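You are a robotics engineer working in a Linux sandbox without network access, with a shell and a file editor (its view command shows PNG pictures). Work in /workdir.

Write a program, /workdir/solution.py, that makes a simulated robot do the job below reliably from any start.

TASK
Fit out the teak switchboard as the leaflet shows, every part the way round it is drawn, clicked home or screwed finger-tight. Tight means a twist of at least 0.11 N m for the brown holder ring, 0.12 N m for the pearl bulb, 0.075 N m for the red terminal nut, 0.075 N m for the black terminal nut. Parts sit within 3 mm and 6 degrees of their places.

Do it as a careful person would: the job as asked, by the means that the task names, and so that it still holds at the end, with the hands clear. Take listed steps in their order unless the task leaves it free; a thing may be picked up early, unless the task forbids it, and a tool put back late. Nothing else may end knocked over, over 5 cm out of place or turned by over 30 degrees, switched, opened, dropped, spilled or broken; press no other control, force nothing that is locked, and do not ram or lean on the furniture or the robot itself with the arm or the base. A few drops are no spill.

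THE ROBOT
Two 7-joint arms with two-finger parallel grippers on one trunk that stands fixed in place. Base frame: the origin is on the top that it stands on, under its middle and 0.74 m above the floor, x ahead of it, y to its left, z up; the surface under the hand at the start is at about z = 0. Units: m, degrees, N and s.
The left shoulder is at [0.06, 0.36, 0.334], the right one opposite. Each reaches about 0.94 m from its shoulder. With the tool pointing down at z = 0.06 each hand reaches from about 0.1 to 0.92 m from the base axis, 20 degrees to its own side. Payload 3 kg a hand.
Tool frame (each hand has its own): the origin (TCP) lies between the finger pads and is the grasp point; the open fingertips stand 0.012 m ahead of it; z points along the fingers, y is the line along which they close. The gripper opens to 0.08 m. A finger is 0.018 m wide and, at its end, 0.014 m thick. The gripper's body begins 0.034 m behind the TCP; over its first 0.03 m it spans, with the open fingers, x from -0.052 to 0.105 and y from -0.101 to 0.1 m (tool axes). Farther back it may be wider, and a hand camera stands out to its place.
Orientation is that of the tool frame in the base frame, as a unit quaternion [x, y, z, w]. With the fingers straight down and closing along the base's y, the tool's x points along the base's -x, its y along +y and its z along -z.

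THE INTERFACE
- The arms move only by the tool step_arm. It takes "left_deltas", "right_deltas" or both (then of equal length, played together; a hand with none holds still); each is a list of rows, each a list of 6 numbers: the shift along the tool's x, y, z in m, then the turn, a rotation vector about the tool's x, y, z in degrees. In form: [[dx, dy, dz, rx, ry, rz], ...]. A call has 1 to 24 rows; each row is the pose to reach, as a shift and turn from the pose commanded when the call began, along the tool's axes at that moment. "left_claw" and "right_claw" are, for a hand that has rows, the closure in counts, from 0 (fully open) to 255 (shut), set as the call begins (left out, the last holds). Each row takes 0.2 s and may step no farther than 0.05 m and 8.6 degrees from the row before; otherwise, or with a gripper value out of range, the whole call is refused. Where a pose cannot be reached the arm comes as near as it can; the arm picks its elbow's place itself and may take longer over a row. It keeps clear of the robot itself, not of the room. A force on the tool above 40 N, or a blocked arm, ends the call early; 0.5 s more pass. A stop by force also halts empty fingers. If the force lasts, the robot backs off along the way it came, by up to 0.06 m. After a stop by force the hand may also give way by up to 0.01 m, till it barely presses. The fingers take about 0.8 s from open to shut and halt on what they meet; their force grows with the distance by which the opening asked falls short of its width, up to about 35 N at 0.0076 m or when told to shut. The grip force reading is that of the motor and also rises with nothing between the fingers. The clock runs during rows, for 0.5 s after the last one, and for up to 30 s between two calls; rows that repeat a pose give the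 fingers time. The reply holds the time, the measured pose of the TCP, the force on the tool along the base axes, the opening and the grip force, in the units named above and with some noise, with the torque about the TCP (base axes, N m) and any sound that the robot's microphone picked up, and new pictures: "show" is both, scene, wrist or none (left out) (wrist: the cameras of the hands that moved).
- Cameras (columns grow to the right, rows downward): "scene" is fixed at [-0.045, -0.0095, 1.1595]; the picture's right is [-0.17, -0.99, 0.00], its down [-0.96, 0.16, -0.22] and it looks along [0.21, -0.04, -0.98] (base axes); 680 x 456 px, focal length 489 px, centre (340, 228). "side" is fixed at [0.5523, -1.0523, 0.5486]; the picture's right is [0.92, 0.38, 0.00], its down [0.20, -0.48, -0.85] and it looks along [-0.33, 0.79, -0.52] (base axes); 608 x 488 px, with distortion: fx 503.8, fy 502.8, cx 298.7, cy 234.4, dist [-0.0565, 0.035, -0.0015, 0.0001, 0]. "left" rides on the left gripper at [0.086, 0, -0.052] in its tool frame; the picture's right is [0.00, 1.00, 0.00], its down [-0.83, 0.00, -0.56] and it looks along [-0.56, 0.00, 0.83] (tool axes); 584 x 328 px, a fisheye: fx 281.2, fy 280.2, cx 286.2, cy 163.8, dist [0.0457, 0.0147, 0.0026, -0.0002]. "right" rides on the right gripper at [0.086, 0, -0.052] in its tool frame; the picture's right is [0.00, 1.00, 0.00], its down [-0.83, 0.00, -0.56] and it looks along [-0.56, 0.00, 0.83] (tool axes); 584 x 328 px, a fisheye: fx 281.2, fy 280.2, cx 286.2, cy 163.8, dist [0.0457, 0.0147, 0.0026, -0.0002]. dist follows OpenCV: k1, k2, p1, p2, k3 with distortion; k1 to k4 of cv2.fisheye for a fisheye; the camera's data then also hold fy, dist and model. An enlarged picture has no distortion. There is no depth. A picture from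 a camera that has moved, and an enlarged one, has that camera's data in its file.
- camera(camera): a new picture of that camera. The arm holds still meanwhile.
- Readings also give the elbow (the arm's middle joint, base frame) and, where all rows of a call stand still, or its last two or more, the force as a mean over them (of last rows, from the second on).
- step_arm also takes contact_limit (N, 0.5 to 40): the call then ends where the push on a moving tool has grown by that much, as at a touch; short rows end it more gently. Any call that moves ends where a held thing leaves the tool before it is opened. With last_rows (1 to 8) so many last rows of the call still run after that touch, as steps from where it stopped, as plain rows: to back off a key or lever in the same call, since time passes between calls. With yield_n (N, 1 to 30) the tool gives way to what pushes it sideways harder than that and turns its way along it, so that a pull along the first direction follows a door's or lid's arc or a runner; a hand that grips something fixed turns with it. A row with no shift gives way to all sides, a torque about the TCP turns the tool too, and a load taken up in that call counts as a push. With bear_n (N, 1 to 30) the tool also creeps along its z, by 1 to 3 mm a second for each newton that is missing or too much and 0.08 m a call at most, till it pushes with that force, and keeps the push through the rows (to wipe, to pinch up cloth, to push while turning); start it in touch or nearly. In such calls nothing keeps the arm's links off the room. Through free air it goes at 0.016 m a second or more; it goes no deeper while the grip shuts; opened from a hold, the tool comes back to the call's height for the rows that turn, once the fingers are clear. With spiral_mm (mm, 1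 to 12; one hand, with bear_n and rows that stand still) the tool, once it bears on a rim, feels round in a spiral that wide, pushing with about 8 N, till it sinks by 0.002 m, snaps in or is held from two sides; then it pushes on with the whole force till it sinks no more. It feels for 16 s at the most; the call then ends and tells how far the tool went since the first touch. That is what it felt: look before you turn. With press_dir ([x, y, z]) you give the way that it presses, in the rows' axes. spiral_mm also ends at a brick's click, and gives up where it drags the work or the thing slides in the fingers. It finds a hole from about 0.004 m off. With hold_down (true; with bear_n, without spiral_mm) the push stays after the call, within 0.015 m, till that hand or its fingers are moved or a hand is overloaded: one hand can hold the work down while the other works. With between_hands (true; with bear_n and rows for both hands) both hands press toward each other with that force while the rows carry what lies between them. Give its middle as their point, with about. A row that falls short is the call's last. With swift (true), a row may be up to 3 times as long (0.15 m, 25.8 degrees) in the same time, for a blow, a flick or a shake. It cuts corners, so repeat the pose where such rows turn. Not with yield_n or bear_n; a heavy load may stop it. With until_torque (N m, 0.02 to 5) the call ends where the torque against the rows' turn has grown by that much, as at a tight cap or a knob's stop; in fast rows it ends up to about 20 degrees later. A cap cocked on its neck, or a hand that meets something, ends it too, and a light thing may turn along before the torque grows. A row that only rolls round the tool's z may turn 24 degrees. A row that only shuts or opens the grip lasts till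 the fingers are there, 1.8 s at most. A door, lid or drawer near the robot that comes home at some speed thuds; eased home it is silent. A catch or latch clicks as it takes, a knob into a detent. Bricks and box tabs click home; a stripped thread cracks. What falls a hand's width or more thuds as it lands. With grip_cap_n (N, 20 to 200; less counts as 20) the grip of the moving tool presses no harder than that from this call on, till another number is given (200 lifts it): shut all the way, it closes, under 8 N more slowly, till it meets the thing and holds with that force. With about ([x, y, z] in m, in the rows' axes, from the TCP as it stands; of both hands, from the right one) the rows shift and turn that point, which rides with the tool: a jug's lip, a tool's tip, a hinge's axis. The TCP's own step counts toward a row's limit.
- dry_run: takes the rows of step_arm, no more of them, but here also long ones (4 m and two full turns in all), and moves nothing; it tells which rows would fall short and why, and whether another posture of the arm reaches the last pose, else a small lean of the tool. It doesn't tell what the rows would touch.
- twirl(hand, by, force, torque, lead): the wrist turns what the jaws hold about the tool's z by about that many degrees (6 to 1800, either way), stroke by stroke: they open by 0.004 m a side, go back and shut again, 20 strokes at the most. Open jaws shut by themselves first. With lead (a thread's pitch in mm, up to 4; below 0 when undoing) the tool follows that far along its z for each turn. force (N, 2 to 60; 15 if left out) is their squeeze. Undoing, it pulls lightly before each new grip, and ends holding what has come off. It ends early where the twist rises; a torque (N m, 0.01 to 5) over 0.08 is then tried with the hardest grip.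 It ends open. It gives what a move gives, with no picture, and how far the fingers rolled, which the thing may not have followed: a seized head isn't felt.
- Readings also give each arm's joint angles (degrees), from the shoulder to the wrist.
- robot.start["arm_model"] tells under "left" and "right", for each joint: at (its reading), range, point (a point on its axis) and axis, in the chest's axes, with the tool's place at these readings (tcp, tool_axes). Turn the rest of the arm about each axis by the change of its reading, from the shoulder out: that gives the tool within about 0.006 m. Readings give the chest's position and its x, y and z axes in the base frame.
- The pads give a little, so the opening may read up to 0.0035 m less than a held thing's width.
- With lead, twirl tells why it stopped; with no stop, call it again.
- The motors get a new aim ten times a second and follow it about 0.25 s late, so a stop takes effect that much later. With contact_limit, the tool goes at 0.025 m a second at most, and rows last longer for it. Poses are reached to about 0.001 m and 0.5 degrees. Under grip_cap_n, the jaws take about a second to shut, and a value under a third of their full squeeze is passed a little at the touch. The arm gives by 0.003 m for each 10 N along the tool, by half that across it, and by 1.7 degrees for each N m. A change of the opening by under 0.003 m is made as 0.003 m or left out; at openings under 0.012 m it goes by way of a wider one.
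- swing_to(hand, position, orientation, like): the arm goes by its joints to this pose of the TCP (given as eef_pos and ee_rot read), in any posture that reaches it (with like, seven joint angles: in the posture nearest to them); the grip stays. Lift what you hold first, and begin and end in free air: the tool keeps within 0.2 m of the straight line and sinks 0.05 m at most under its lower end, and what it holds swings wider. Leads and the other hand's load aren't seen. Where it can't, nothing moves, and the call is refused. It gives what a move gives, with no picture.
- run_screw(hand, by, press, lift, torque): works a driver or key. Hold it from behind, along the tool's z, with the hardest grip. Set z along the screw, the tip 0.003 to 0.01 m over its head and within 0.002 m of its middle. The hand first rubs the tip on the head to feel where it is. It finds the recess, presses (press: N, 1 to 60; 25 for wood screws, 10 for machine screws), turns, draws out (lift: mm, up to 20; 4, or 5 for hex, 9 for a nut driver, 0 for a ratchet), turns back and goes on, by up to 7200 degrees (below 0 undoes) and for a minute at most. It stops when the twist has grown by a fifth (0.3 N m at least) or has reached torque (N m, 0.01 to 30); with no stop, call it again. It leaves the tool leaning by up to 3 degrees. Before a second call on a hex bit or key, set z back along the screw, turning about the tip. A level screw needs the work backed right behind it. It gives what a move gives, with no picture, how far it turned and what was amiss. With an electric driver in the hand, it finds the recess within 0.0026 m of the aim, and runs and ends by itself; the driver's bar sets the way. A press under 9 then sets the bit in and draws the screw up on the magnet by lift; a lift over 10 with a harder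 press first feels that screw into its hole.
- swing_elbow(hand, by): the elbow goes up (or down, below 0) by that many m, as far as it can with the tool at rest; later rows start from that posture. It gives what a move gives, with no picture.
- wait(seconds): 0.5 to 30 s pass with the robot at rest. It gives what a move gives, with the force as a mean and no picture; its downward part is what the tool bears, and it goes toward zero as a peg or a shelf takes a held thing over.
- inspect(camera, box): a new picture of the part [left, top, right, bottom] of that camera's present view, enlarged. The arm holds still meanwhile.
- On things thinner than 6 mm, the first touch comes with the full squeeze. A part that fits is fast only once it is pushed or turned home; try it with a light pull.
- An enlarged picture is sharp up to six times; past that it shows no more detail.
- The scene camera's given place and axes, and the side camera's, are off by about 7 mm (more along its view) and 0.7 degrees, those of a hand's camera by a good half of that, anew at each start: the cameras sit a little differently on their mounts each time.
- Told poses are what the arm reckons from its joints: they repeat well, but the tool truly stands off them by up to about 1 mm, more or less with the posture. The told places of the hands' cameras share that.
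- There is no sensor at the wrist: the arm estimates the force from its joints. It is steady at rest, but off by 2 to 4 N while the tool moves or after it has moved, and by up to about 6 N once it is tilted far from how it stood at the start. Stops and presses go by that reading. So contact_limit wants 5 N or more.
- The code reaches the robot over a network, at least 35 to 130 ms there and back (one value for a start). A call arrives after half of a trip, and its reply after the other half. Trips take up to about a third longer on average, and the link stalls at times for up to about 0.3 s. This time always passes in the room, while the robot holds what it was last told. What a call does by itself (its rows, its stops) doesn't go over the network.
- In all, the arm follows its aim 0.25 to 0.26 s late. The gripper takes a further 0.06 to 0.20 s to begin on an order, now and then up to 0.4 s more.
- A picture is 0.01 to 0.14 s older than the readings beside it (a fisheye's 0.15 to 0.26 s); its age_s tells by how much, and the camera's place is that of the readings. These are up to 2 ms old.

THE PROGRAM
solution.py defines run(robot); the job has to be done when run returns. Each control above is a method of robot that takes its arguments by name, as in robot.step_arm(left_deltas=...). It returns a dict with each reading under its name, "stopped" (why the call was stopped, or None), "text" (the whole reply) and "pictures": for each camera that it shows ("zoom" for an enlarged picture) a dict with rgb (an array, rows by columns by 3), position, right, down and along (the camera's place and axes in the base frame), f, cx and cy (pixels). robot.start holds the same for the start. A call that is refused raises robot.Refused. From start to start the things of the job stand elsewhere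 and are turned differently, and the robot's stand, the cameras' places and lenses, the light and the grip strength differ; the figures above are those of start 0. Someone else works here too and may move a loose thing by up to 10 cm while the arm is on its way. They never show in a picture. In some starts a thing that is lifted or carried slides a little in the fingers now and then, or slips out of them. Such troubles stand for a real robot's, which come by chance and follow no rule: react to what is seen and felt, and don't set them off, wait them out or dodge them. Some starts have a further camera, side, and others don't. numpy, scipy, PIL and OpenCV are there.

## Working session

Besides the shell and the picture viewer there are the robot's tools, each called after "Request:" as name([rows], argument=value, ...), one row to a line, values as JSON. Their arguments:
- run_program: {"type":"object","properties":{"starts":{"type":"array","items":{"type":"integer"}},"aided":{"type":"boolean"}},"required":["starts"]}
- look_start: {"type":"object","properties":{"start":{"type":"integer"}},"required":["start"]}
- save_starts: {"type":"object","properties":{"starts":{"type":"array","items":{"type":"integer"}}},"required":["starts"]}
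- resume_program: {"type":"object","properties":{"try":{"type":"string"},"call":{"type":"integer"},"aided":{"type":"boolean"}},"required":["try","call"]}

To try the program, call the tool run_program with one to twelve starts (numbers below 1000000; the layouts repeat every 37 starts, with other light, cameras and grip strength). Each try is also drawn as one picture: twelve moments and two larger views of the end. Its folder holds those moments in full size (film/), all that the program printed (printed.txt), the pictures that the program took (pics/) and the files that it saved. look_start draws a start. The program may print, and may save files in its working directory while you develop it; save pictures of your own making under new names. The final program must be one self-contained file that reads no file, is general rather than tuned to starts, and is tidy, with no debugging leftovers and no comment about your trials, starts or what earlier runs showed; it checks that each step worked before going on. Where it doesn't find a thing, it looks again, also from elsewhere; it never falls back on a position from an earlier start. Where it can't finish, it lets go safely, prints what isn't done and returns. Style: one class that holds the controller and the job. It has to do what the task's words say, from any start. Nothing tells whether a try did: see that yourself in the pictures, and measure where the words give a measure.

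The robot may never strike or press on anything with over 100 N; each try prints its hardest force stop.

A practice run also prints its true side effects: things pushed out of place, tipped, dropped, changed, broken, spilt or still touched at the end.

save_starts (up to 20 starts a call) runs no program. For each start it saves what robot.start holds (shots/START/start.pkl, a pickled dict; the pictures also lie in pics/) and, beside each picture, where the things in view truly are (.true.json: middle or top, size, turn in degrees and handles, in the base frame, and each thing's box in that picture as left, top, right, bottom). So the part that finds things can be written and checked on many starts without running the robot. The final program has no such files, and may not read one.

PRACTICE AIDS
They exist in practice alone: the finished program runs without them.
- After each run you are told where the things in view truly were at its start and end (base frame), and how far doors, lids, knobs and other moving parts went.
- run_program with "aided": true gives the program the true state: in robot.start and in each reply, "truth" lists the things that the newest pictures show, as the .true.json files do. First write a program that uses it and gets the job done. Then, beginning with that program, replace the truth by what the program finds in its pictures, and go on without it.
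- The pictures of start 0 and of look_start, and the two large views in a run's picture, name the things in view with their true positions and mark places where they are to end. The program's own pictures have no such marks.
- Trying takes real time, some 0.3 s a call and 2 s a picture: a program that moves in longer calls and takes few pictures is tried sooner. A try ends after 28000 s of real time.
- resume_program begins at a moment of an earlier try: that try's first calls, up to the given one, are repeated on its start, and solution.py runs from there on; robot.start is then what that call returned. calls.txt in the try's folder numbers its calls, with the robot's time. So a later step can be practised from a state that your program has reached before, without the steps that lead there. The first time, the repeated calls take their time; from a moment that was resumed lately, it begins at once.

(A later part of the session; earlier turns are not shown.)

Request:
run_program(starts=[6,43,80,117], aided=true)

```text
start 6: the program ran to its end; ended at 81 s after 73 calls; force stops 0; side effects: none; picture: runs/009_start6/film.png
truly, at the start (base frame, m): red switch module middle [0.541, 0.315, 0.018], turned 61.0 degrees; white switch module middle [0.506, 0.498, 0.018], turned 86.0 degrees; green switch module middle [0.269, 0.106, 0.018], turned 53.0 degrees; speed regulator middle [0.236, -0.349, 0.022], turned -56.0 degrees; black regulator knob middle [0.172, 0.0, 0.008], turned -99.0 degrees; three-pin outlet module middle [0.413, -0.329, 0.017], turned 17.0 degrees; yellow plug-in tester middle [0.384, -0.397, 0.02], turned 86.0 degrees; orange pilot light middle [0.223, 0.227, 0.019], turned -15.0 degrees; blue pilot light middle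 [0.393, 0.488, 0.019], turned 26.0 degrees; porcelain fuse carrier middle [0.51, 0.239, 0.018], turned 120.0 degrees; porcelain fuse carrier middle [0.206, 0.29, 0.018], turned -5.0 degrees; brown holder ring middle [0.284, 0.49, 0.008], turned 175.0 degrees; pearl bulb middle [0.298, 0.248, 0.037], turned 150.0 degrees; red terminal nut middle [0.522, -0.275, 0.008], turned -60.0 degrees; black terminal nut middle [0.328, -0.328, 0.008], turned 152.0 degrees; grey test capacitor middle [0.229, -0.203, 0.025], turned -49.0 degrees
truly, at the end (base frame, m): red switch module middle [0.34, 0.145, 0.036], turned -90.0 degrees; white switch module middle [0.506, 0.498, 0.018], turned 86.0 degrees; green switch module middle [0.269, 0.106, 0.018], turned 53.0 degrees; speed regulator middle [0.236, -0.349, 0.022], turned -56.0 degrees; black regulator knob middle [0.172, 0.0, 0.008], turned -99.0 degrees; three-pin outlet module middle [0.413, -0.329, 0.017], turned 17.0 degrees; yellow plug-in tester middle [0.384, -0.397, 0.02], turned 86.0 degrees; orange pilot light middle [0.223, 0.227, 0.019], turned -15.0 degrees; blue pilot light middle [0.34, 0.178, 0.038], turned -63.0 degrees; porcelain fuse carrier middle [0.508, 0.237, 0.018], turned 120.0 degrees; porcelain fuse carrier middle [0.206, 0.29, 0.018], turned -5.0 degrees; brown holder ring middle [0.284, 0.49, 0.008], turned 175.0 degrees; pearl bulb middle [0.298, 0.248, 0.037], turned 150.0 degrees; red terminal nut middle [0.522, -0.275, 0.008], turned -60.0 degrees; black terminal nut middle [0.328, -0.328, 0.008], turned 152.0 degrees; grey test capacitor middle [0.229, -0.203, 0.025], turned -49.0 degrees

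left at [0.4161 0.1543 0.0938] err mm [ 0.5 -0.2 -0.2] [ 0.    0.16 -0.16] [23.4, 7.2, 6.1, 153.9, -2.2, 19.1, -58.5] F [0.4, -0.2, 0.5]
  [step_arm real 0.6 sim 1.0] 
left at [0.4154 0.1544 0.0942] err mm [-0.2 -0.1  0.2] [ 0.   -0.32 -0.16] [23.6, 6.9, 5.9, 154.4, -2.8, 18.4, -57.9] F [0.9, 0.6, 0.6]
  [inspect real 1.5 sim 0.0] 
  [step_arm real 2.2 sim 2.6] stopped in row 9 (left hand): the force on the tool changed by as much as was asked; the commanded pose now lies on the row's line, as far along as the tool got
left at [0.416  0.1549 0.0706] err mm [0.4 0.4 4.6] [-0.08  0.08 -0.  ] [23.6, 11.6, 5.5, 153.4, -4.0, 15.2, -57.2] F [-0.1, 0.8, 1.7]
TEXT time_s: 74.1 | left_eef_pos: [0.416, 0.1549, 0.0706] | left_wrist_force: [-0.1, 0.8, 1.7] | left_wrist_torque: [-0.05, 0.04, 0.04] | left_grip_width: 0.0 | left_gripper_force: 25.9 | right_eef_pos: [0.5415, -0.2252, 0.3306] | right_wrist_force: [0.3, 0.8, -1.4] | right_wrist_torque: [-0.06, 0.06, 0.25] | right_grip_width: 0.08 | right_gripper_force: 0.0 | stopped in row 9 (left hand): the force on the tool changed by as much as was asked; the commanded pose now lies on the row's line, as far along as the tool got
  [inspect real 1.7 sim 0.0] 
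  [step_arm real 2.1 sim 1.9] 
TEXT time_s: 76.0 | left_eef_pos: [0.416, 0.1549, 0.0706] | left_wrist_force: [-4.4, 3.4, 15.4] | left_mean force: [-4.17, 3.33, 14.34] | left_wrist_torque: [-0.03, 0.09, 0.08] | left_grip_width: 0.0 | left_gripper_force: 26.6 | right_eef_pos: [0.5414, -0.2253, 0.3307] | right_wrist_force: [0.3, 0.8, -1.4] | right_mean force: [0.3, 0.8, -1.42] | right_wrist_torque: [-0.06, 0.06, 0.26] | right_grip_width: 0.08 | right_gripper_force: 0.0
  [inspect real 1.5 sim 0.0] 
  [step_arm real 2.0 sim 2.0] 
TEXT time_s: 78.0 | left_eef_pos: [0.416, 0.1549, 0.0706] | left_wrist_force: [-8.9, 5.8, 29.6] | left_mean force: [-8.3, 5.63, 27.42] | left_wrist_torque: [0.02, 0.16, 0.06] | left_grip_width: 0.0 | left_gripper_force: 26.4 | right_eef_pos: [0.5414, -0.2253, 0.3308] | right_wrist_force: [0.3, 0.9, -1.4] | right_mean force: [0.31, 0.8, -1.41] | right_wrist_torque: [-0.08, 0.06, 0.27] | right_grip_width: 0.08 | right_gripper_force: 0.0
  [inspect real 1.7 sim 0.0] 
  [step_arm real 1.7 sim 1.9] 
claw 20 0.0199 0.1 [-1.1, 1.6, 0.8]
  [step_arm real 1.5 sim 1.2] 
left at [0.4153 0.1543 0.1611] err mm [-0.7 -0.7 -9.5] [0. 0. 0.] [22.3, -4.9, 8.0, 154.1, 1.5, 30.9, -61.1] F [0.5, 0.4, 1.1]
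  [inspect real 1.5 sim 0.0] 
  [camera real 0.8 sim 0.0]

start 43: the program ran to its end; ended at 167 s after 27 calls; force stops 0; side effects: none; picture: runs/009_start43/film.png
truly, at the start (base frame, m): red switch module middle [0.541, 0.316, 0.018], turned 61.0 degrees; white switch module middle [0.506, 0.498, 0.018], turned 87.0 degrees; green switch module middle [0.269, 0.106, 0.018], turned 53.0 degrees; speed regulator middle [0.236, -0.349, 0.022], turned -56.0 degrees; black regulator knob middle [0.172, 0.0, 0.008], turned -99.0 degrees; three-pin outlet module middle [0.413, -0.328, 0.017], turned 17.0 degrees; yellow plug-in tester middle [0.384, -0.397, 0.02], turned 86.0 degrees; orange pilot light middle [0.222, 0.227, 0.019], turned -15.0 degrees; blue pilot light middle [0.393, 0.488, 0.019], turned 26.0 degrees; porcelain fuse carrier middle [0.51, 0.239, 0.018], turned 120.0 degrees; porcelain fuse carrier middle [0.206, 0.29, 0.018], turned -5.0 degrees; brown holder ring middle [0.284, 0.49, 0.008], turned 175.0 degrees; pearl bulb middle [0.298, 0.248, 0.037], turned 150.0 degrees; red terminal nut middle [0.522, -0.275, 0.008], turned -60.0 degrees; black terminal nut middle [0.329, -0.328, 0.008], turned 152.0 degrees; grey test capacitor middle [0.229, -0.203, 0.025], turned -49.0 degrees
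truly, at the end (base frame, m): red switch module middle [0.541, 0.316, 0.018], turned 61.0 degrees; white switch module middle [0.506, 0.498, 0.018], turned 87.0 degrees; green switch module middle [0.269, 0.106, 0.018], turned 53.0 degrees; speed regulator middle [0.236, -0.349, 0.022], turned -56.0 degrees; black regulator knob middle [0.172, 0.0, 0.008], turned -99.0 degrees; three-pin outlet module middle [0.413, -0.328, 0.017], turned 17.0 degrees; yellow plug-in tester middle [0.384, -0.397, 0.02], turned 86.0 degrees; orange pilot light middle [0.222, 0.227, 0.019], turned -15.0 degrees; blue pilot light middle [0.393, 0.488, 0.019], turned 26.0 degrees; porcelain fuse carrier middle [0.51, 0.239, 0.018], turned 120.0 degrees; porcelain fuse carrier middle [0.206, 0.29, 0.018], turned -5.0 degrees; brown holder ring middle [0.284, 0.49, 0.008], turned 175.0 degrees; pearl bulb middle [0.298, 0.248, 0.037], turned 150.0 degrees; red terminal nut middle [0.436, 0.018, 0.056], turned 31.0 degrees; black terminal nut middle [0.329, -0.328, 0.008], turned 152.0 degrees; grey test capacitor middle [0.229, -0.203, 0.025], turned -49.0 degrees
 | left_wrist_torque: [-0.06, -0.01, 0.04] | left_grip_width: 0.0799 | left_gripper_force: 0.1 | right_eef_pos: [0.436, 0.0184, 0.0662] | right_wrist_force: [0.4, -0.4, 2.5] | right_wrist_torque: [0.18, 0.0, 0.01] | right_grip_width: 0.0143 | right_gripper_force: 33.8 | stopped in row 4 (right hand): the force on the tool changed by as much as was asked; the commanded pose now lies on the row's line, as far along as the tool got
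  [inspect real 1.6 sim 0.0] 
  [twirl real 53.8 sim 40.0] 
TEXT time_s: 59.3 | left_eef_pos: [0.6495, 0.2084, 0.3388] | left_wrist_force: [-0.4, 0.4, 0.0] | left_mean force: [-0.36, 0.62, -0.04] | left_wrist_torque: [-0.07, -0.04, 0.04] | left_grip_width: 0.0799 | left_gripper_force: 0.0 | right_eef_pos: [0.4359, 0.0184, 0.0645] | right_wrist_force: [-0.9, -1.4, 0.3] | right_mean force: [-0.9, -1.41, 0.33] | right_wrist_torque: [0.22, -0.04, -0.04] | right_grip_width: 0.0246 | right_gripper_force: 0.0 | fingers rolled: 720.0 | strokes: 5
  [inspect real 2.0 sim 0.0] 
  [twirl real 62.7 sim 48.4] 
TEXT time_s: 107.7 | left_eef_pos: [0.6495, 0.2083, 0.3388] | left_wrist_force: [-0.3, 0.7, -0.1] | left_mean force: [-0.34, 0.74, -0.02] | left_wrist_torque: [-0.11, -0.02, 0.03] | left_grip_width: 0.0799 | left_gripper_force: 0.1 | right_eef_pos: [0.4364, 0.018, 0.0636] | right_wrist_force: [-1.3, 0.7, 0.3] | right_mean force: [-1.3, 0.64, 0.38] | right_wrist_torque: [-0.08, -0.09, 0.07] | right_grip_width: 0.0246 | right_gripper_force: 0.1 | fingers rolled: 720.0 | strokes: 5
  [inspect real 2.3 sim 0.0] 
  [twirl real 74.4 sim 56.1] the twist at the wrist rose to the torque asked for
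TEXT time_s: 163.8 | left_eef_pos: [0.6495, 0.2083, 0.3388] | left_wrist_force: [-0.6, 1.0, 0.2] | left_mean force: [-0.54, 0.92, 0.16] | left_wrist_torque: [-0.13, -0.06, 0.04] | left_grip_width: 0.0799 | left_gripper_force: 0.1 | right_eef_pos: [0.4366, 0.0178, 0.0629] | right_wrist_force: [-0.5, -1.3, 0.9] | right_mean force: [-0.54, -1.29, 0.91] | right_wrist_torque: [0.24, -0.04, -0.07] | right_grip_width: 0.0246 | right_gripper_force: 0.1 | fingers rolled: 679.0 | strokes: 6 | stopped: the twist at the wrist rose to the torque asked for
  [inspect real 1.8 sim 0.0] 
  [step_arm real 1.0 sim 1.2] 
claw 26 0.0246 0.1 [-0.5, -1.3, 0.9]
  [step_arm real 1.2 sim 1.3] 
right at [0.4362 0.0177 0.1627] err mm [-0.4 -0.1 -0.2] [0. 0. 0.] [59.5, 12.4, -14.3, 130.9, 4.9, 36.7, 77.3] F [0.1, -0.2, 0.6]
  [inspect real 1.3 sim 0.0] 
  [camera real 0.8 sim 0.0]

start 80: the program did not end by itself; ended at 12243 s after 15154 calls; force stops 0; side effects: sb skirt is still touched; picture: runs/009_start80/film.png
truly, at the start (base frame, m): red switch module middle [0.541, 0.315, 0.018], turned 61.0 degrees; white switch module middle [0.506, 0.498, 0.018], turned 86.0 degrees; green switch module middle [0.269, 0.106, 0.018], turned 53.0 degrees; speed regulator middle [0.236, -0.349, 0.022], turned -56.0 degrees; black regulator knob middle [0.172, 0.0, 0.008], turned -99.0 degrees; three-pin outlet module middle [0.413, -0.329, 0.017], turned 17.0 degrees; yellow plug-in tester middle [0.384, -0.397, 0.02], turned 86.0 degrees; orange pilot light middle [0.223, 0.227, 0.019], turned -15.0 degrees; blue pilot light middle [0.393, 0.488, 0.019], turned 26.0 degrees; porcelain fuse carrier middle [0.51, 0.239, 0.018], turned 120.0 degrees; porcelain fuse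 carrier middle [0.206, 0.29, 0.018], turned -5.0 degrees; brown holder ring middle [0.284, 0.49, 0.008], turned 175.0 degrees; pearl bulb middle [0.298, 0.248, 0.037], turned 150.0 degrees; red terminal nut middle [0.522, -0.275, 0.008], turned -60.0 degrees; black terminal nut middle [0.328, -0.328, 0.008], turned 152.0 degrees; grey test capacitor middle [0.229, -0.203, 0.025], turned -49.0 degrees
truly, at the end (base frame, m): red switch module middle [0.541, 0.315, 0.018], turned 61.0 degrees; white switch module middle [0.506, 0.498, 0.018], turned 86.0 degrees; green switch module middle [0.269, 0.106, 0.018], turned 53.0 degrees; speed regulator middle [0.236, -0.349, 0.022], turned -56.0 degrees; black regulator knob middle [0.172, 0.0, 0.008], turned -99.0 degrees; three-pin outlet module middle [0.413, -0.329, 0.017], turned 17.0 degrees; yellow plug-in tester middle [0.384, -0.397, 0.02], turned 86.0 degrees; orange pilot light middle [0.223, 0.227, 0.019], turned -15.0 degrees; blue pilot light middle [0.393, 0.488, 0.019], turned 26.0 degrees; porcelain fuse carrier middle [0.51, 0.239, 0.018], turned 120.0 degrees; porcelain fuse carrier middle [0.206, 0.29, 0.018], turned -5.0 degrees; brown holder ring middle [0.307, 0.426, 0.146], turned 165.0 degrees; pearl bulb middle [0.298, 0.248, 0.037], turned 150.0 degrees; red terminal nut middle [0.522, -0.275, 0.008], turned -60.0 degrees; black terminal nut middle [0.328, -0.328, 0.008], turned 152.0 degrees; grey test capacitor middle [0.229, -0.203, 0.025], turned -49.0 degrees
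 real 2.0 sim 0.8] 
  [step_arm real 2.2 sim 0.8] 
  [step_arm real 2.2 sim 0.8] 
  [step_arm real 2.1 sim 0.8] 
  [step_arm real 2.2 sim 0.8] 
  [step_arm real 1.8 sim 0.9] 
  [step_arm real 2.2 sim 0.7] 
  [step_arm real 1.9 sim 0.9] 
  [step_arm real 2.0 sim 0.8] 
  [step_arm real 1.9 sim 0.8] 
  [step_arm real 1.6 sim 0.8] 
  [step_arm real 1.5 sim 0.8] 
  [step_arm real 1.8 sim 0.8] 
  [step_arm real 1.6 sim 0.8] 
  [step_arm real 2.2 sim 0.8] 
  [step_arm real 2.2 sim 0.8] 
  [step_arm real 2.1 sim 0.8] 
  [step_arm real 2.2 sim 0.8] 
  [step_arm real 2.0 sim 0.8] 
  [step_arm real 2.0 sim 0.8] 
  [step_arm real 1.6 sim 0.8] 
  [step_arm real 2.2 sim 0.8] 
  [step_arm real 1.6 sim 0.8] 
  [step_arm real 1.5 sim 0.8] 
  [step_arm real 1.6 sim 0.8] 
  [step_arm real 1.4 sim 0.8] 
  [step_arm real 1.3 sim 0.8] 
  [step_arm real 1.5 sim 0.8] 
  [step_arm real 1.3 sim 0.8] 
  [step_arm real 1.6 sim 0.8] 
  [step_arm real 1.4 sim 0.8] 
  [step_arm real 1.9 sim 0.8] 
  [step_arm real 1.6 sim 0.8] 
  [step_arm real 1.5 sim 0.8] 
  [step_arm real 1.4 sim 0.8] 
  [step_arm real 2.1 sim 0.8] 
  [step_arm real 2.2 sim 0.8] 
  [step_arm real 2.0 sim 0.9] 
  [step_arm real 1.3 sim 0.8] 
  [step_arm real 1.6 sim 0.9] 
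  [step_arm real 1.4 sim 0.8] 
  [step_arm real 2.0 sim 0.8] 
  [step_arm real 2.0 sim 0.8] 
  [step_arm real 1.4 sim 0.8] 
  [step_arm real 1.5 sim 0.9] 
  [step_arm real 1.8 sim 0.8] 
  [step_arm real 1.7 sim 0.8] 
  [step_arm real 1.8 sim 0.8] 
  [step_arm real 1.9 sim 0.8] 
  [step_arm real 1.5 sim 0.8] 
  [step_arm real 1.4 sim 0.8] 
  [step_arm real 1.7 sim 0.8] 
  [step_arm real 1.9 sim 0.8] 
  [step_arm real 1.9 sim 0.8] 
  [step_arm real 1.9 sim 0.8] 
  [step_arm real 1.6 sim 0.8] 
  [step_arm real 1.6 sim 0.8] 
  [step_arm real 1.8 sim 0.8] 
  [step_arm real 2.2 sim 0.8] 
  [step_arm real 2.3 sim 0.8] 
  [step_arm real 2.1 sim 0.8] 
  [step_arm real 2.1 sim 0.8] 
  [step_arm real 1.7 sim 0.9] 
  [step_arm real 1.4 sim 0.8] 
  [step_arm real 1.6 sim 0.8] 
  [step_arm real 2.4 sim 0.8] 
  [step_arm real 2.2 sim 0.8] 
  [step_arm real 1.8 sim 0.8] 
  [step_arm real 2.0 sim 0.8] 
  [step_arm real 2.2 sim 0.8] 
  [step_arm real 2.1 sim 0.8] 
  [step_arm real 1.7 sim 0.8] 
  [step_arm real 2.0 sim 0.8] 
  [step_arm real 1.7 sim 0.8] 
  [step_arm real 1.6 sim 0.8] 
  [step_arm real 2.1 sim 0.8] 
  [step_arm real 1.6 sim 0.8] 
  [step_arm real 2.1 sim 0.8] 
  [step_arm real 2.0 sim 0.9] 
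  [step_arm real 1.8 sim 0.8] 
  [step_arm real 1.7 sim 0.8]

start 117: the program ran to its end; ended at 117 s after 27 calls; force stops 0; side effects: none; picture: runs/009_start117/film.png
truly, at the start (base frame, m): red switch module middle [0.541, 0.316, 0.018], turned 61.0 degrees; white switch module middle [0.506, 0.498, 0.018], turned 87.0 degrees; green switch module middle [0.269, 0.106, 0.018], turned 53.0 degrees; speed regulator middle [0.236, -0.349, 0.022], turned -56.0 degrees; black regulator knob middle [0.172, 0.0, 0.008], turned -99.0 degrees; three-pin outlet module middle [0.413, -0.328, 0.017], turned 17.0 degrees; yellow plug-in tester middle [0.384, -0.397, 0.02], turned 86.0 degrees; orange pilot light middle [0.222, 0.227, 0.019], turned -15.0 degrees; blue pilot light middle [0.393, 0.488, 0.019], turned 26.0 degrees; porcelain fuse carrier middle [0.51, 0.239, 0.018], turned 120.0 degrees; porcelain fuse carrier middle [0.206, 0.29, 0.018], turned -5.0 degrees; brown holder ring middle [0.284, 0.49, 0.008], turned 175.0 degrees; pearl bulb middle [0.298, 0.248, 0.037], turned 150.0 degrees; red terminal nut middle [0.522, -0.275, 0.008], turned -60.0 degrees; black terminal nut middle [0.329, -0.328, 0.008], turned 152.0 degrees; grey test capacitor middle [0.229, -0.203, 0.025], turned -49.0 degrees
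truly, at the end (base frame, m): red switch module middle [0.541, 0.316, 0.018], turned 61.0 degrees; white switch module middle [0.506, 0.498, 0.018], turned 87.0 degrees; green switch module middle [0.269, 0.106, 0.018], turned 53.0 degrees; speed regulator middle [0.236, -0.349, 0.022], turned -56.0 degrees; black regulator knob middle [0.172, 0.0, 0.008], turned -99.0 degrees; three-pin outlet module middle [0.413, -0.328, 0.017], turned 17.0 degrees; yellow plug-in tester middle [0.384, -0.397, 0.02], turned 86.0 degrees; orange pilot light middle [0.222, 0.227, 0.019], turned -15.0 degrees; blue pilot light middle [0.393, 0.488, 0.019], turned 26.0 degrees; porcelain fuse carrier middle [0.51, 0.239, 0.018], turned 120.0 degrees; porcelain fuse carrier middle [0.206, 0.29, 0.018], turned -5.0 degrees; brown holder ring middle [0.284, 0.49, 0.008], turned 175.0 degrees; pearl bulb middle [0.416, 0.082, 0.088], turned -25.0 degrees; red terminal nut middle [0.522, -0.275, 0.008], turned -60.0 degrees; black terminal nut middle [0.329, -0.328, 0.008], turned 152.0 degrees; grey test capacitor middle [0.229, -0.203, 0.025], turned -49.0 degrees
idth: 0.08 | right_gripper_force: 0.0 | head pan, tilt: [9.1, 62.9] | stopped in row 7 (left hand): the force on the tool changed by as much as was asked; the commanded pose now lies on the row's line, as far along as the tool got
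  [inspect real 1.6 sim 0.0] 
  [twirl real 37.5 sim 39.5] 
TEXT time_s: 60.6 | left_eef_pos: [0.4162, 0.0822, 0.1089] | left_wrist_force: [-1.1, -0.8, 0.6] | left_mean force: [-1.17, -0.82, 0.61] | left_wrist_torque: [0.08, -0.14, 0.04] | left_grip_width: 0.0666 | left_gripper_force: 0.2 | right_eef_pos: [0.603, -0.2116, 0.2887] | right_wrist_force: [-0.2, 0.5, 0.1] | right_mean force: [-0.22, 0.45, 0.16] | right_wrist_torque: [-0.09, -0.03, -0.02] | right_grip_width: 0.08 | right_gripper_force: 0.1 | head pan, tilt: [9.1, 62.9] | fingers rolled: 540.0 | strokes: 4
  [inspect real 2.4 sim 0.0] 
  [twirl real 40.0 sim 38.8] the twist at the wrist rose to the torque asked for
TEXT time_s: 99.4 | left_eef_pos: [0.4163, 0.0821, 0.1052] | left_wrist_force: [-0.3, -0.4, -0.8] | left_mean force: [-0.21, -0.54, -0.65] | left_wrist_torque: [0.11, 0.03, 0.0] | left_grip_width: 0.0666 | left_gripper_force: 0.0 | right_eef_pos: [0.603, -0.2116, 0.2887] | right_wrist_force: [-0.3, 0.2, 0.1] | right_mean force: [-0.18, 0.26, 0.14] | right_wrist_torque: [-0.08, -0.03, -0.05] | right_grip_width: 0.08 | right_gripper_force: 0.1 | head pan, tilt: [9.1, 62.9] | fingers rolled: 352.0 | strokes: 4 | stopped: the twist at the wrist rose to the torque asked for
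  [inspect real 2.1 sim 0.0] 
  [twirl real 12.4 sim 13.8] the twist at the wrist rose to the torque asked for
TEXT time_s: 113.2 | left_eef_pos: [0.4162, 0.0821, 0.1048] | left_wrist_force: [-1.4, -1.1, 0.5] | left_mean force: [-1.36, -1.12, 0.4] | left_wrist_torque: [-0.01, -0.18, -0.05] | left_grip_width: 0.0656 | left_gripper_force: 0.1 | right_eef_pos: [0.603, -0.2116, 0.2887] | right_wrist_force: [-0.2, 0.1, 0.2] | right_mean force: [-0.16, 0.2, 0.17] | right_wrist_torque: [-0.06, -0.02, -0.04] | right_grip_width: 0.08 | right_gripper_force: 0.2 | head pan, tilt: [9.1, 62.9] | fingers rolled: 0.0 | strokes: 2 | stopped: the twist at the wrist rose to the torque asked for
  [inspect real 1.8 sim 0.0] 
  [step_arm real 1.4 sim 1.7] 
claw 58 0.0576 0.2 [-1.4, -1.2, 0.4]
  [step_arm real 1.2 sim 1.3] 
left at [0.4166 0.0818 0.2054] err mm [ 0.4 -0.2  0.7] [0. 0. 0.] [-39.5, -22.5, 79.0, 144.0, 31.7, 44.7, -103.6] F [-0.7, -1.2, -0.4]
  [inspect real 1.5 sim 0.0] 
  [camera real 0.8 sim 0.0]
```

```bash
cd /workdir && head -40 runs/009_start80/printed.txt | cut -c1-330; ls runs/009_start80 runs/009_start80/pics; du -sh runs; nproc; uptime
```

```text
  [step_arm real 4.3 sim 6.2] 
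left at [0.2847 0.4899 0.1336] err mm [ 0.7 -0.1  0.1] [0.   0.11 0.  ] [-86.4, -95.2, 89.6, 173.7, 90.1, 95.2, -80.2] F [2.4, -1.6, 0.9]
  [step_arm real 1.6 sim 1.3] 
claw 63.0 0.0629 0.2 [2.8, -1.2, 1.2]
  [step_arm real 1.4 sim 1.9] 
left at [0.2838 0.4898 0.0438] err mm [-0.2 -0.2  0.3] [ 0.    0.11 -0.11] [-92.9, -77.7, 109.1, 170.3, 106.8, 74.7, -83.5] F [0.2, -1.5, 0.6]
  [step_arm real 0.9 sim 1.1] 
left at [0.2843 0.49   0.0437] err mm [0.3 0.  0.2] [ 0.    0.11 -0.11] [-93.0, -77.7, 109.1, 170.2, 106.7, 74.7, -83.5] F [0.5, -1.0, -0.1]
  [step_arm real 1.8 sim 2.0] 
left at [0.2844 0.49   0.0137] err mm [0.4 0.  0.2] [ 0.11 -0.23  0.34] [-96.3, -77.6, 116.0, 167.9, 113.3, 72.4, -84.6] F [0.3, -1.2, 2.6]
  [step_arm real 2.5 sim 1.7] 
claw 0 0.0481 37.9 [1.0, -1.9, 1.5]
  [inspect real 1.5 sim 0.0] 
  [step_arm real 2.5 sim 1.6] 
left at [0.2836 0.4908 0.154 ] err mm [-0.4  0.8  0.5] [ 0.    0.   -0.11] [-86.7, -90.7, 82.8, 173.5, 82.9, 91.5, -80.4] F [-0.2, 1.0, 1.1]
  [inspect real 1.5 sim 0.0] 
seat z 0.0605 mouth 0.0885
  [step_arm real 1.7 sim 1.3] 
left at [0.2979 0.4544 0.1544] err mm [-117.7  371.9   -4.1] [-0.34  0.34 -0.11] [-78.8, -98.7, 84.5, 173.6, 85.3, 99.7, -72.5] F [0.2, 1.9, 2.2]
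  [step_arm real 1.4 sim 0.8] 
left at [0.3077 0.4273 0.1502] err mm [-107.9  344.8   57.7] [-0.34  0.34 -0.  ] [-72.2, -98.7, 85.7, 173.7, 86.5, 99.5, -65.8] F [0.5, 0.0, -0.1]
  [step_arm real 2.0 sim 0.8] 
left at [0.3077 0.4274 0.1502] err mm [-107.9  344.9   57.7] [-0.34  0.34 -0.  ] [-72.2, -98.6, 85.7, 173.7, 86.5, 99.5, -65.9] F [0.5, -0.1, -0.2]
  [step_arm real 1.5 sim 0.8] 
left at [0.3077 0.4274 0.1502] err mm [-107.9  344.9   57.7] [-0.34  0.34 -0.  ] [-72.2, -98.6, 85.7, 173.7, 86.5, 99.5, -65.9] F [0.6, -0.1, -0.2]
  [step_arm real 1.5 sim 0.8] 
left at [0.3077 0.4274 0.1502] err mm [-107.9  344.9   57.7] [-0.34  0.34 -0.  ] [-72.2, -98.6, 85.7, 173.7, 86.5, 99.5, -65.9] F [0.6, 0.0, -0.2]
  [inspect real 1.5 sim 0.0] 
  [step_arm real 2.1 sim 0.9] 
  [step_arm real 1.4 sim 0.8] 
  [step_arm real 1.6 sim 0.8] 
  [step_arm real 1.4 sim 0.8] 
  [step_arm real 2.3 sim 0.8] 
  [step_arm real 1.3 sim 0.8] 
  [step_arm real 1.4 sim 0.8] 
  [step_arm real 1.8 sim 0.8] 
  [step_arm real 1.7 sim 0.8] 
  [step_arm real 1.6 sim 0.8] 
  [step_arm real 1.7 sim 0.8] 
  [step_arm real 1.9 sim 0.8] 
runs/009_start80:
calls.txt
film
film.png
pics
printed.txt
solution.py

runs/009_start80/pics:
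000_left.json
000_left.png
000_right.json
000_right.png
000_scene.json
000_scene.png
000_side.json
000_side.png
009_zoom.json
009_zoom.png
011_zoom.json
011_zoom.png
018_zoom.json
018_zoom.png
240M	runs
2
 17:41:50 up  8:23,  0 users,  load average: 0.01, 0.07, 0.02
```

```bash
cd /workdir && grep -v "^  \[" runs/009_start6/printed.txt | sed -e 's/| right_[a-z_ ]*: [^|]*//g' | cut -c1-330 | head -70
```

```text
left at [0.5408 0.3153 0.1565] err mm [-0.2  0.3 -0.3] [-0.06  0.1   0.08] [1.0, 6.1, 4.2, 140.6, -0.8, 33.5, 67.0] F [0.4, 0.3, 1.3]
claw 58.6 0.058 0.1 [0.6, 0.2, 1.4]
left at [0.5415 0.315  0.067 ] err mm [0.5 0.  0.2] [-0.06  0.1   0.02] [1.9, 19.5, 3.0, 139.8, -2.7, 20.9, 68.3] F [0.2, 0.8, 1.2]
left at [0.5412 0.315  0.0669] err mm [0.2 0.  0.1] [-0.06  0.1   0.02] [1.9, 19.5, 3.0, 139.9, -2.8, 20.8, 68.4] F [0.2, 0.8, 1.0]
left at [0.5406 0.3151 0.0365] err mm [-0.4  0.1 -0.3] [-0.08 -0.31 -0.07] [2.5, 24.4, 2.3, 139.1, -3.3, 16.2, 68.7] F [-0.2, 2.2, 1.6]
claw 0 0.0437 37.1 [-0.2, 2.2, 1.8]
left at [0.541  0.3137 0.177 ] err mm [ 0.  -1.3  0.2] [-0.    0.    0.02] [2.0, 3.4, 3.5, 140.3, -0.3, 36.3, 66.7] F [0.0, 1.0, -0.5]
seat z 0.0538 mouth 0.07780000000000001
left at [0.3397 0.1456 0.1469] err mm [ 0.1  0.1 -0.9] [ 0.41 -0.08 -0.  ] [28.1, -11.5, 10.5, 164.6, 3.8, 27.1, -55.0] F [1.4, 0.5, 0.3]
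left at [0.3388 0.1458 0.082 ] err mm [-0.8  0.3  0.2] [-0.16  0.    0.08] [26.5, 3.0, 10.4, 164.3, -1.9, 12.7, -51.1] F [-0.1, 1.0, 1.1]
left at [0.3398 0.1458 0.082 ] err mm [0.2 0.3 0.2] [-0.08  0.08  0.08] [26.4, 3.1, 10.4, 164.2, -2.0, 12.8, -51.1] F [-0.5, 0.8, 0.2]
left at [0.3398 0.1458 0.082 ] err mm [0.2 0.3 0.2] [-0.08  0.08 -0.32] [26.4, 3.1, 10.4, 164.2, -2.1, 12.8, -51.5] F [-0.3, 0.5, 0.8]
left at [0.3397 0.1447 0.0816] err mm [ 0.1 -0.8 -0.2] [-0.08  0.08  0.16] [26.5, 3.2, 10.4, 164.1, -2.1, 12.8, -50.9] F [0.0, 0.2, 0.1]
left at [0.3399 0.1457 0.0676] err mm [ 0.3  0.2 21.8] [-0.16  0.    0.16] [26.8, 6.5, 9.1, 163.7, -5.5, 9.9, -48.6] F [0.3, 0.6, -1.3]
TEXT time_s: 21.5 | left_eef_pos: [0.3399, 0.1457, 0.0676] | left_wrist_force: [0.3, 0.6, -1.3] | left_wrist_torque: [-0.06, -0.11, -0.06] | left_grip_width: 0.0437 | left_gripper_force: 36.8 | stopped in row 6 (left hand): the force on the tool changed by as much as was asked; the commanded pose now lies on the row's line, as f
TEXT time_s: 23.5 | left_eef_pos: [0.34, 0.1458, 0.0605] | left_wrist_force: [-3.0, 3.3, 12.8] | left_mean force: [-2.17, 2.44, 9.57] | left_wrist_torque: [-0.01, 0.12, -0.06] | left_grip_width: 0.0437 | left_gripper_force: 36.8 
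TEXT time_s: 25.4 | left_eef_pos: [0.3399, 0.1455, 0.0544] | left_wrist_force: [-5.3, 6.1, 25.9] | left_mean force: [-4.63, 5.36, 22.07] | left_wrist_torque: [0.0, 0.41, 0.0] | left_grip_width: 0.0437 | left_gripper_force: 37.3 | heard: snap
claw 52 0.0517 0.0 [0.3, 0.8, 0.8]
left at [0.3395 0.1445 0.1463] err mm [-0.5 -1.  -8.1] [ 0.32 -0.16 -0.  ] [25.7, -11.4, 13.4, 164.6, 5.3, 26.6, -55.8] F [0.4, 0.9, 0.5]
left at [0.3935 0.4887 0.1556] err mm [ 0.5  0.7 -0.2] [-0.23  0.    0.11] [-17.3, -12.3, -4.2, 163.7, -1.5, 28.6, -20.0] F [0.5, -0.6, 0.4]
claw 34.8 0.0347 0.1 [0.4, -0.6, 0.2]
left at [0.3933 0.4882 0.066 ] err mm [0.3 0.2 0.2] [-0.11  0.   -0.  ] [-16.6, 7.3, -3.7, 162.8, 3.2, 10.0, -23.4] F [-0.8, 0.6, 1.8]
left at [0.3933 0.4882 0.066 ] err mm [0.3 0.2 0.2] [-0.11  0.   -0.  ] [-16.6, 7.3, -3.7, 162.8, 3.2, 10.0, -23.4] F [-0.8, 0.6, 1.9]
left at [0.393  0.4877 0.0354] err mm [ 0.  -0.3 -0.4] [0.46 0.   0.  ] [-17.3, 14.5, -2.5, 161.5, 3.8, 3.9, -23.4] F [0.2, 0.3, 1.6]
claw 0 0.0193 38.0 [-0.2, 0.2, 2.2]
left at [0.3925 0.4881 0.1755] err mm [-0.5  0.1 -0.3] [-0.34 -0.23 -0.  ] [-14.6, -16.3, -7.3, 163.4, -3.2, 32.8, -19.0] F [-1.0, 1.2, -1.1]
seat z 0.0538 mouth 0.07680000000000001
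left at [0.3388 0.1787 0.1462] err mm [-0.8  0.2 -0.6] [ 0.41  0.08 -0.16] [29.0, -14.6, 4.8, 168.1, 2.1, 26.8, -58.4] F [0.5, 1.2, 0.4]
left at [0.34   0.1787 0.081 ] err mm [0.4 0.2 0.2] [-0.08  0.24 -0.16] [28.4, 1.2, 4.6, 167.4, 0.6, 11.5, -57.8] F [-0.4, 0.2, 1.9]
left at [0.34   0.1787 0.0809] err mm [0.4 0.2 0.1] [-0.08 -0.24  0.32] [28.4, 1.2, 4.5, 167.6, -0.3, 11.0, -56.6] F [-0.1, -0.3, 1.6]
left at [0.3387 0.1782 0.0807] err mm [-0.9 -0.3 -0.1] [-0.24 -0.08 -0.16] [28.4, 1.2, 4.6, 167.7, -0.3, 10.9, -57.0] F [0.5, -0.8, 1.7]
left at [0.3398 0.1783 0.0805] err mm [ 0.2 -0.2 -0.3] [ 0.49  0.32 -0.16] [28.4, 1.3, 4.4, 167.1, -1.2, 12.0, -56.2] F [0.2, -0.9, 1.4]
left at [0.3406 0.1783 0.0703] err mm [ 1.  -0.2 24.5] [0.   0.   0.08] [28.2, 4.0, 4.1, 166.9, -2.1, 9.1, -55.4] F [-0.6, 0.6, 0.0]
TEXT time_s: 49.2 | left_eef_pos: [0.3406, 0.1783, 0.0703] | left_wrist_force: [-0.6, 0.6, 0.0] | left_wrist_torque: [-0.04, -0.13, -0.13] | left_grip_width: 0.0193 | left_gripper_force: 36.8 | stopped in row 5 (left hand): the force on the tool changed by as much as was asked; the commanded pose now lies on the row's line, as f
TEXT time_s: 51.1 | left_eef_pos: [0.3405, 0.1781, 0.0601] | left_wrist_force: [-0.3, 4.1, 12.3] | left_mean force: [0.95, 2.78, 7.05] | left_wrist_torque: [-0.11, 0.03, -0.13] | left_grip_width: 0.0193 | left_gripper_force: 36.9 
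TEXT time_s: 53.1 | left_eef_pos: [0.3403, 0.1782, 0.0545] | left_wrist_force: [-4.3, 6.6, 29.7] | left_mean force: [-2.62, 5.64, 23.2] | left_wrist_torque: [0.07, 0.28, -0.12] | left_grip_width: 0.0193 | left_gripper_force: 37.2 | heard: snap
claw 28 0.0283 0.1 [-0.4, 1.5, 1.3]
left at [0.3398 0.1789 0.146 ] err mm [-0.6  0.8 -8.6] [0. 0. 0.] [27.9, -14.6, 5.9, 168.1, 3.1, 26.4, -59.0] F [-0.4, 0.9, -0.6]
left at [0.5098 0.2389 0.1525] err mm [-0.2 -0.1 -0.5] [-0.14  0.21 -0.16] [16.2, 4.4, -1.2, 143.8, 0.6, 32.0, -45.7] F [0.5, 0.3, 1.5]
claw 27.0 0.0283 0.0 [0.7, 0.2, 1.6]
left at [0.5102 0.2392 0.063 ] err mm [0.2 0.2 0. ] [-0.11 -0.2   0.1 ] [15.8, 18.4, -0.6, 143.2, 1.0, 18.2, -45.7] F [-0.4, 0.5, 1.1]
left at [0.5099 0.2383 0.0631] err mm [-0.1 -0.7  0.1] [-0.11 -0.2   0.1 ] [15.9, 18.3, -0.6, 143.3, 1.0, 18.2, -45.6] F [0.5, 0.3, 1.4]
left at [0.5107 0.2391 0.0486] err mm [ 0.7  0.1 15.6] [-0.11 -0.2   0.1 ] [15.6, 20.9, -0.4, 142.7, 1.0, 16.3, -45.7] F [1.2, 1.5, 1.2]
claw 0 0.0 25.7 [1.2, 0.9, 0.8]
left at [0.5089 0.2385 0.173 ] err mm [-1.1 -0.5 -0. ] [ 0.4  -0.23  0.1 ] [15.9, 1.3, -0.7, 143.9, -0.6, 34.7, -44.2] F [0.7, -0.4, -0.1]
seat z 0.07400000000000001 mouth 0.09000000000000001
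left at [0.4155 0.1542 0.1605] err mm [-0.1 -0.3  0.5] [ 0.24 -0.08 -0.4 ] [23.6, -4.8, 6.7, 154.1, 0.7, 30.6, -60.7] F [-0.3, -0.3, 0.2]
left at [0.415  0.1544 0.0939] err mm [-0.6 -0.1 -0.1] [-0.32  0.16  0.32] [23.3, 7.1, 6.4, 154.1, -1.4, 18.9, -58.9] F [1.0, -0.2, 0.6]
left at [0.4161 0.1543 0.0937] err mm [ 0.5 -0.2 -0.3] [ 0.    0.16 -0.  ] [23.4, 7.2, 6.1, 153.9, -2.2, 19.1, -58.5] F [0.4, -0.1, 0.4]
left at [0.4161 0.1543 0.0938] err mm [ 0.5 -0.2 -0.2] [ 0.    0.16 -0.16] [23.4, 7.2, 6.1, 153.9, -2.2, 19.1, -58.5] F [0.4, -0.2, 0.5]
left at [0.4154 0.1544 0.0942] err mm [-0.2 -0.1  0.2] [ 0.   -0.32 -0.16] [23.6, 6.9, 5.9, 154.4, -2.8, 18.4, -57.9] F [0.9, 0.6, 0.6]
left at [0.416  0.1549 0.0706] err mm [0.4 0.4 4.6] [-0.08  0.08 -0.  ] [23.6, 11.6, 5.5, 153.4, -4.0, 15.2, -57.2] F [-0.1, 0.8, 1.7]
TEXT time_s: 74.1 | left_eef_pos: [0.416, 0.1549, 0.0706] | left_wrist_force: [-0.1, 0.8, 1.7] | left_wrist_torque: [-0.05, 0.04, 0.04] | left_grip_width: 0.0 | left_gripper_force: 25.9 | stopped in row 9 (left hand): the force on the tool changed by as much as was asked; the commanded pose now lies on the row's line, as far alo
TEXT time_s: 76.0 | left_eef_pos: [0.416, 0.1549, 0.0706] | left_wrist_force: [-4.4, 3.4, 15.4] | left_mean force: [-4.17, 3.33, 14.34] | left_wrist_torque: [-0.03, 0.09, 0.08] | left_grip_width: 0.0 | left_gripper_force: 26.6 
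TEXT time_s: 78.0 | left_eef_pos: [0.416, 0.1549, 0.0706] | left_wrist_force: [-8.9, 5.8, 29.6] | left_mean force: [-8.3, 5.63, 27.42] | left_wrist_torque: [0.02, 0.16, 0.06] | left_grip_width: 0.0 | left_gripper_force: 26.4 
claw 20 0.0199 0.1 [-1.1, 1.6, 0.8]
left at [0.4153 0.1543 0.1611] err mm [-0.7 -0.7 -9.5] [0. 0. 0.] [22.3, -4.9, 8.0, 154.1, 1.5, 30.9, -61.1] F [0.5, 0.4, 1.1]
```

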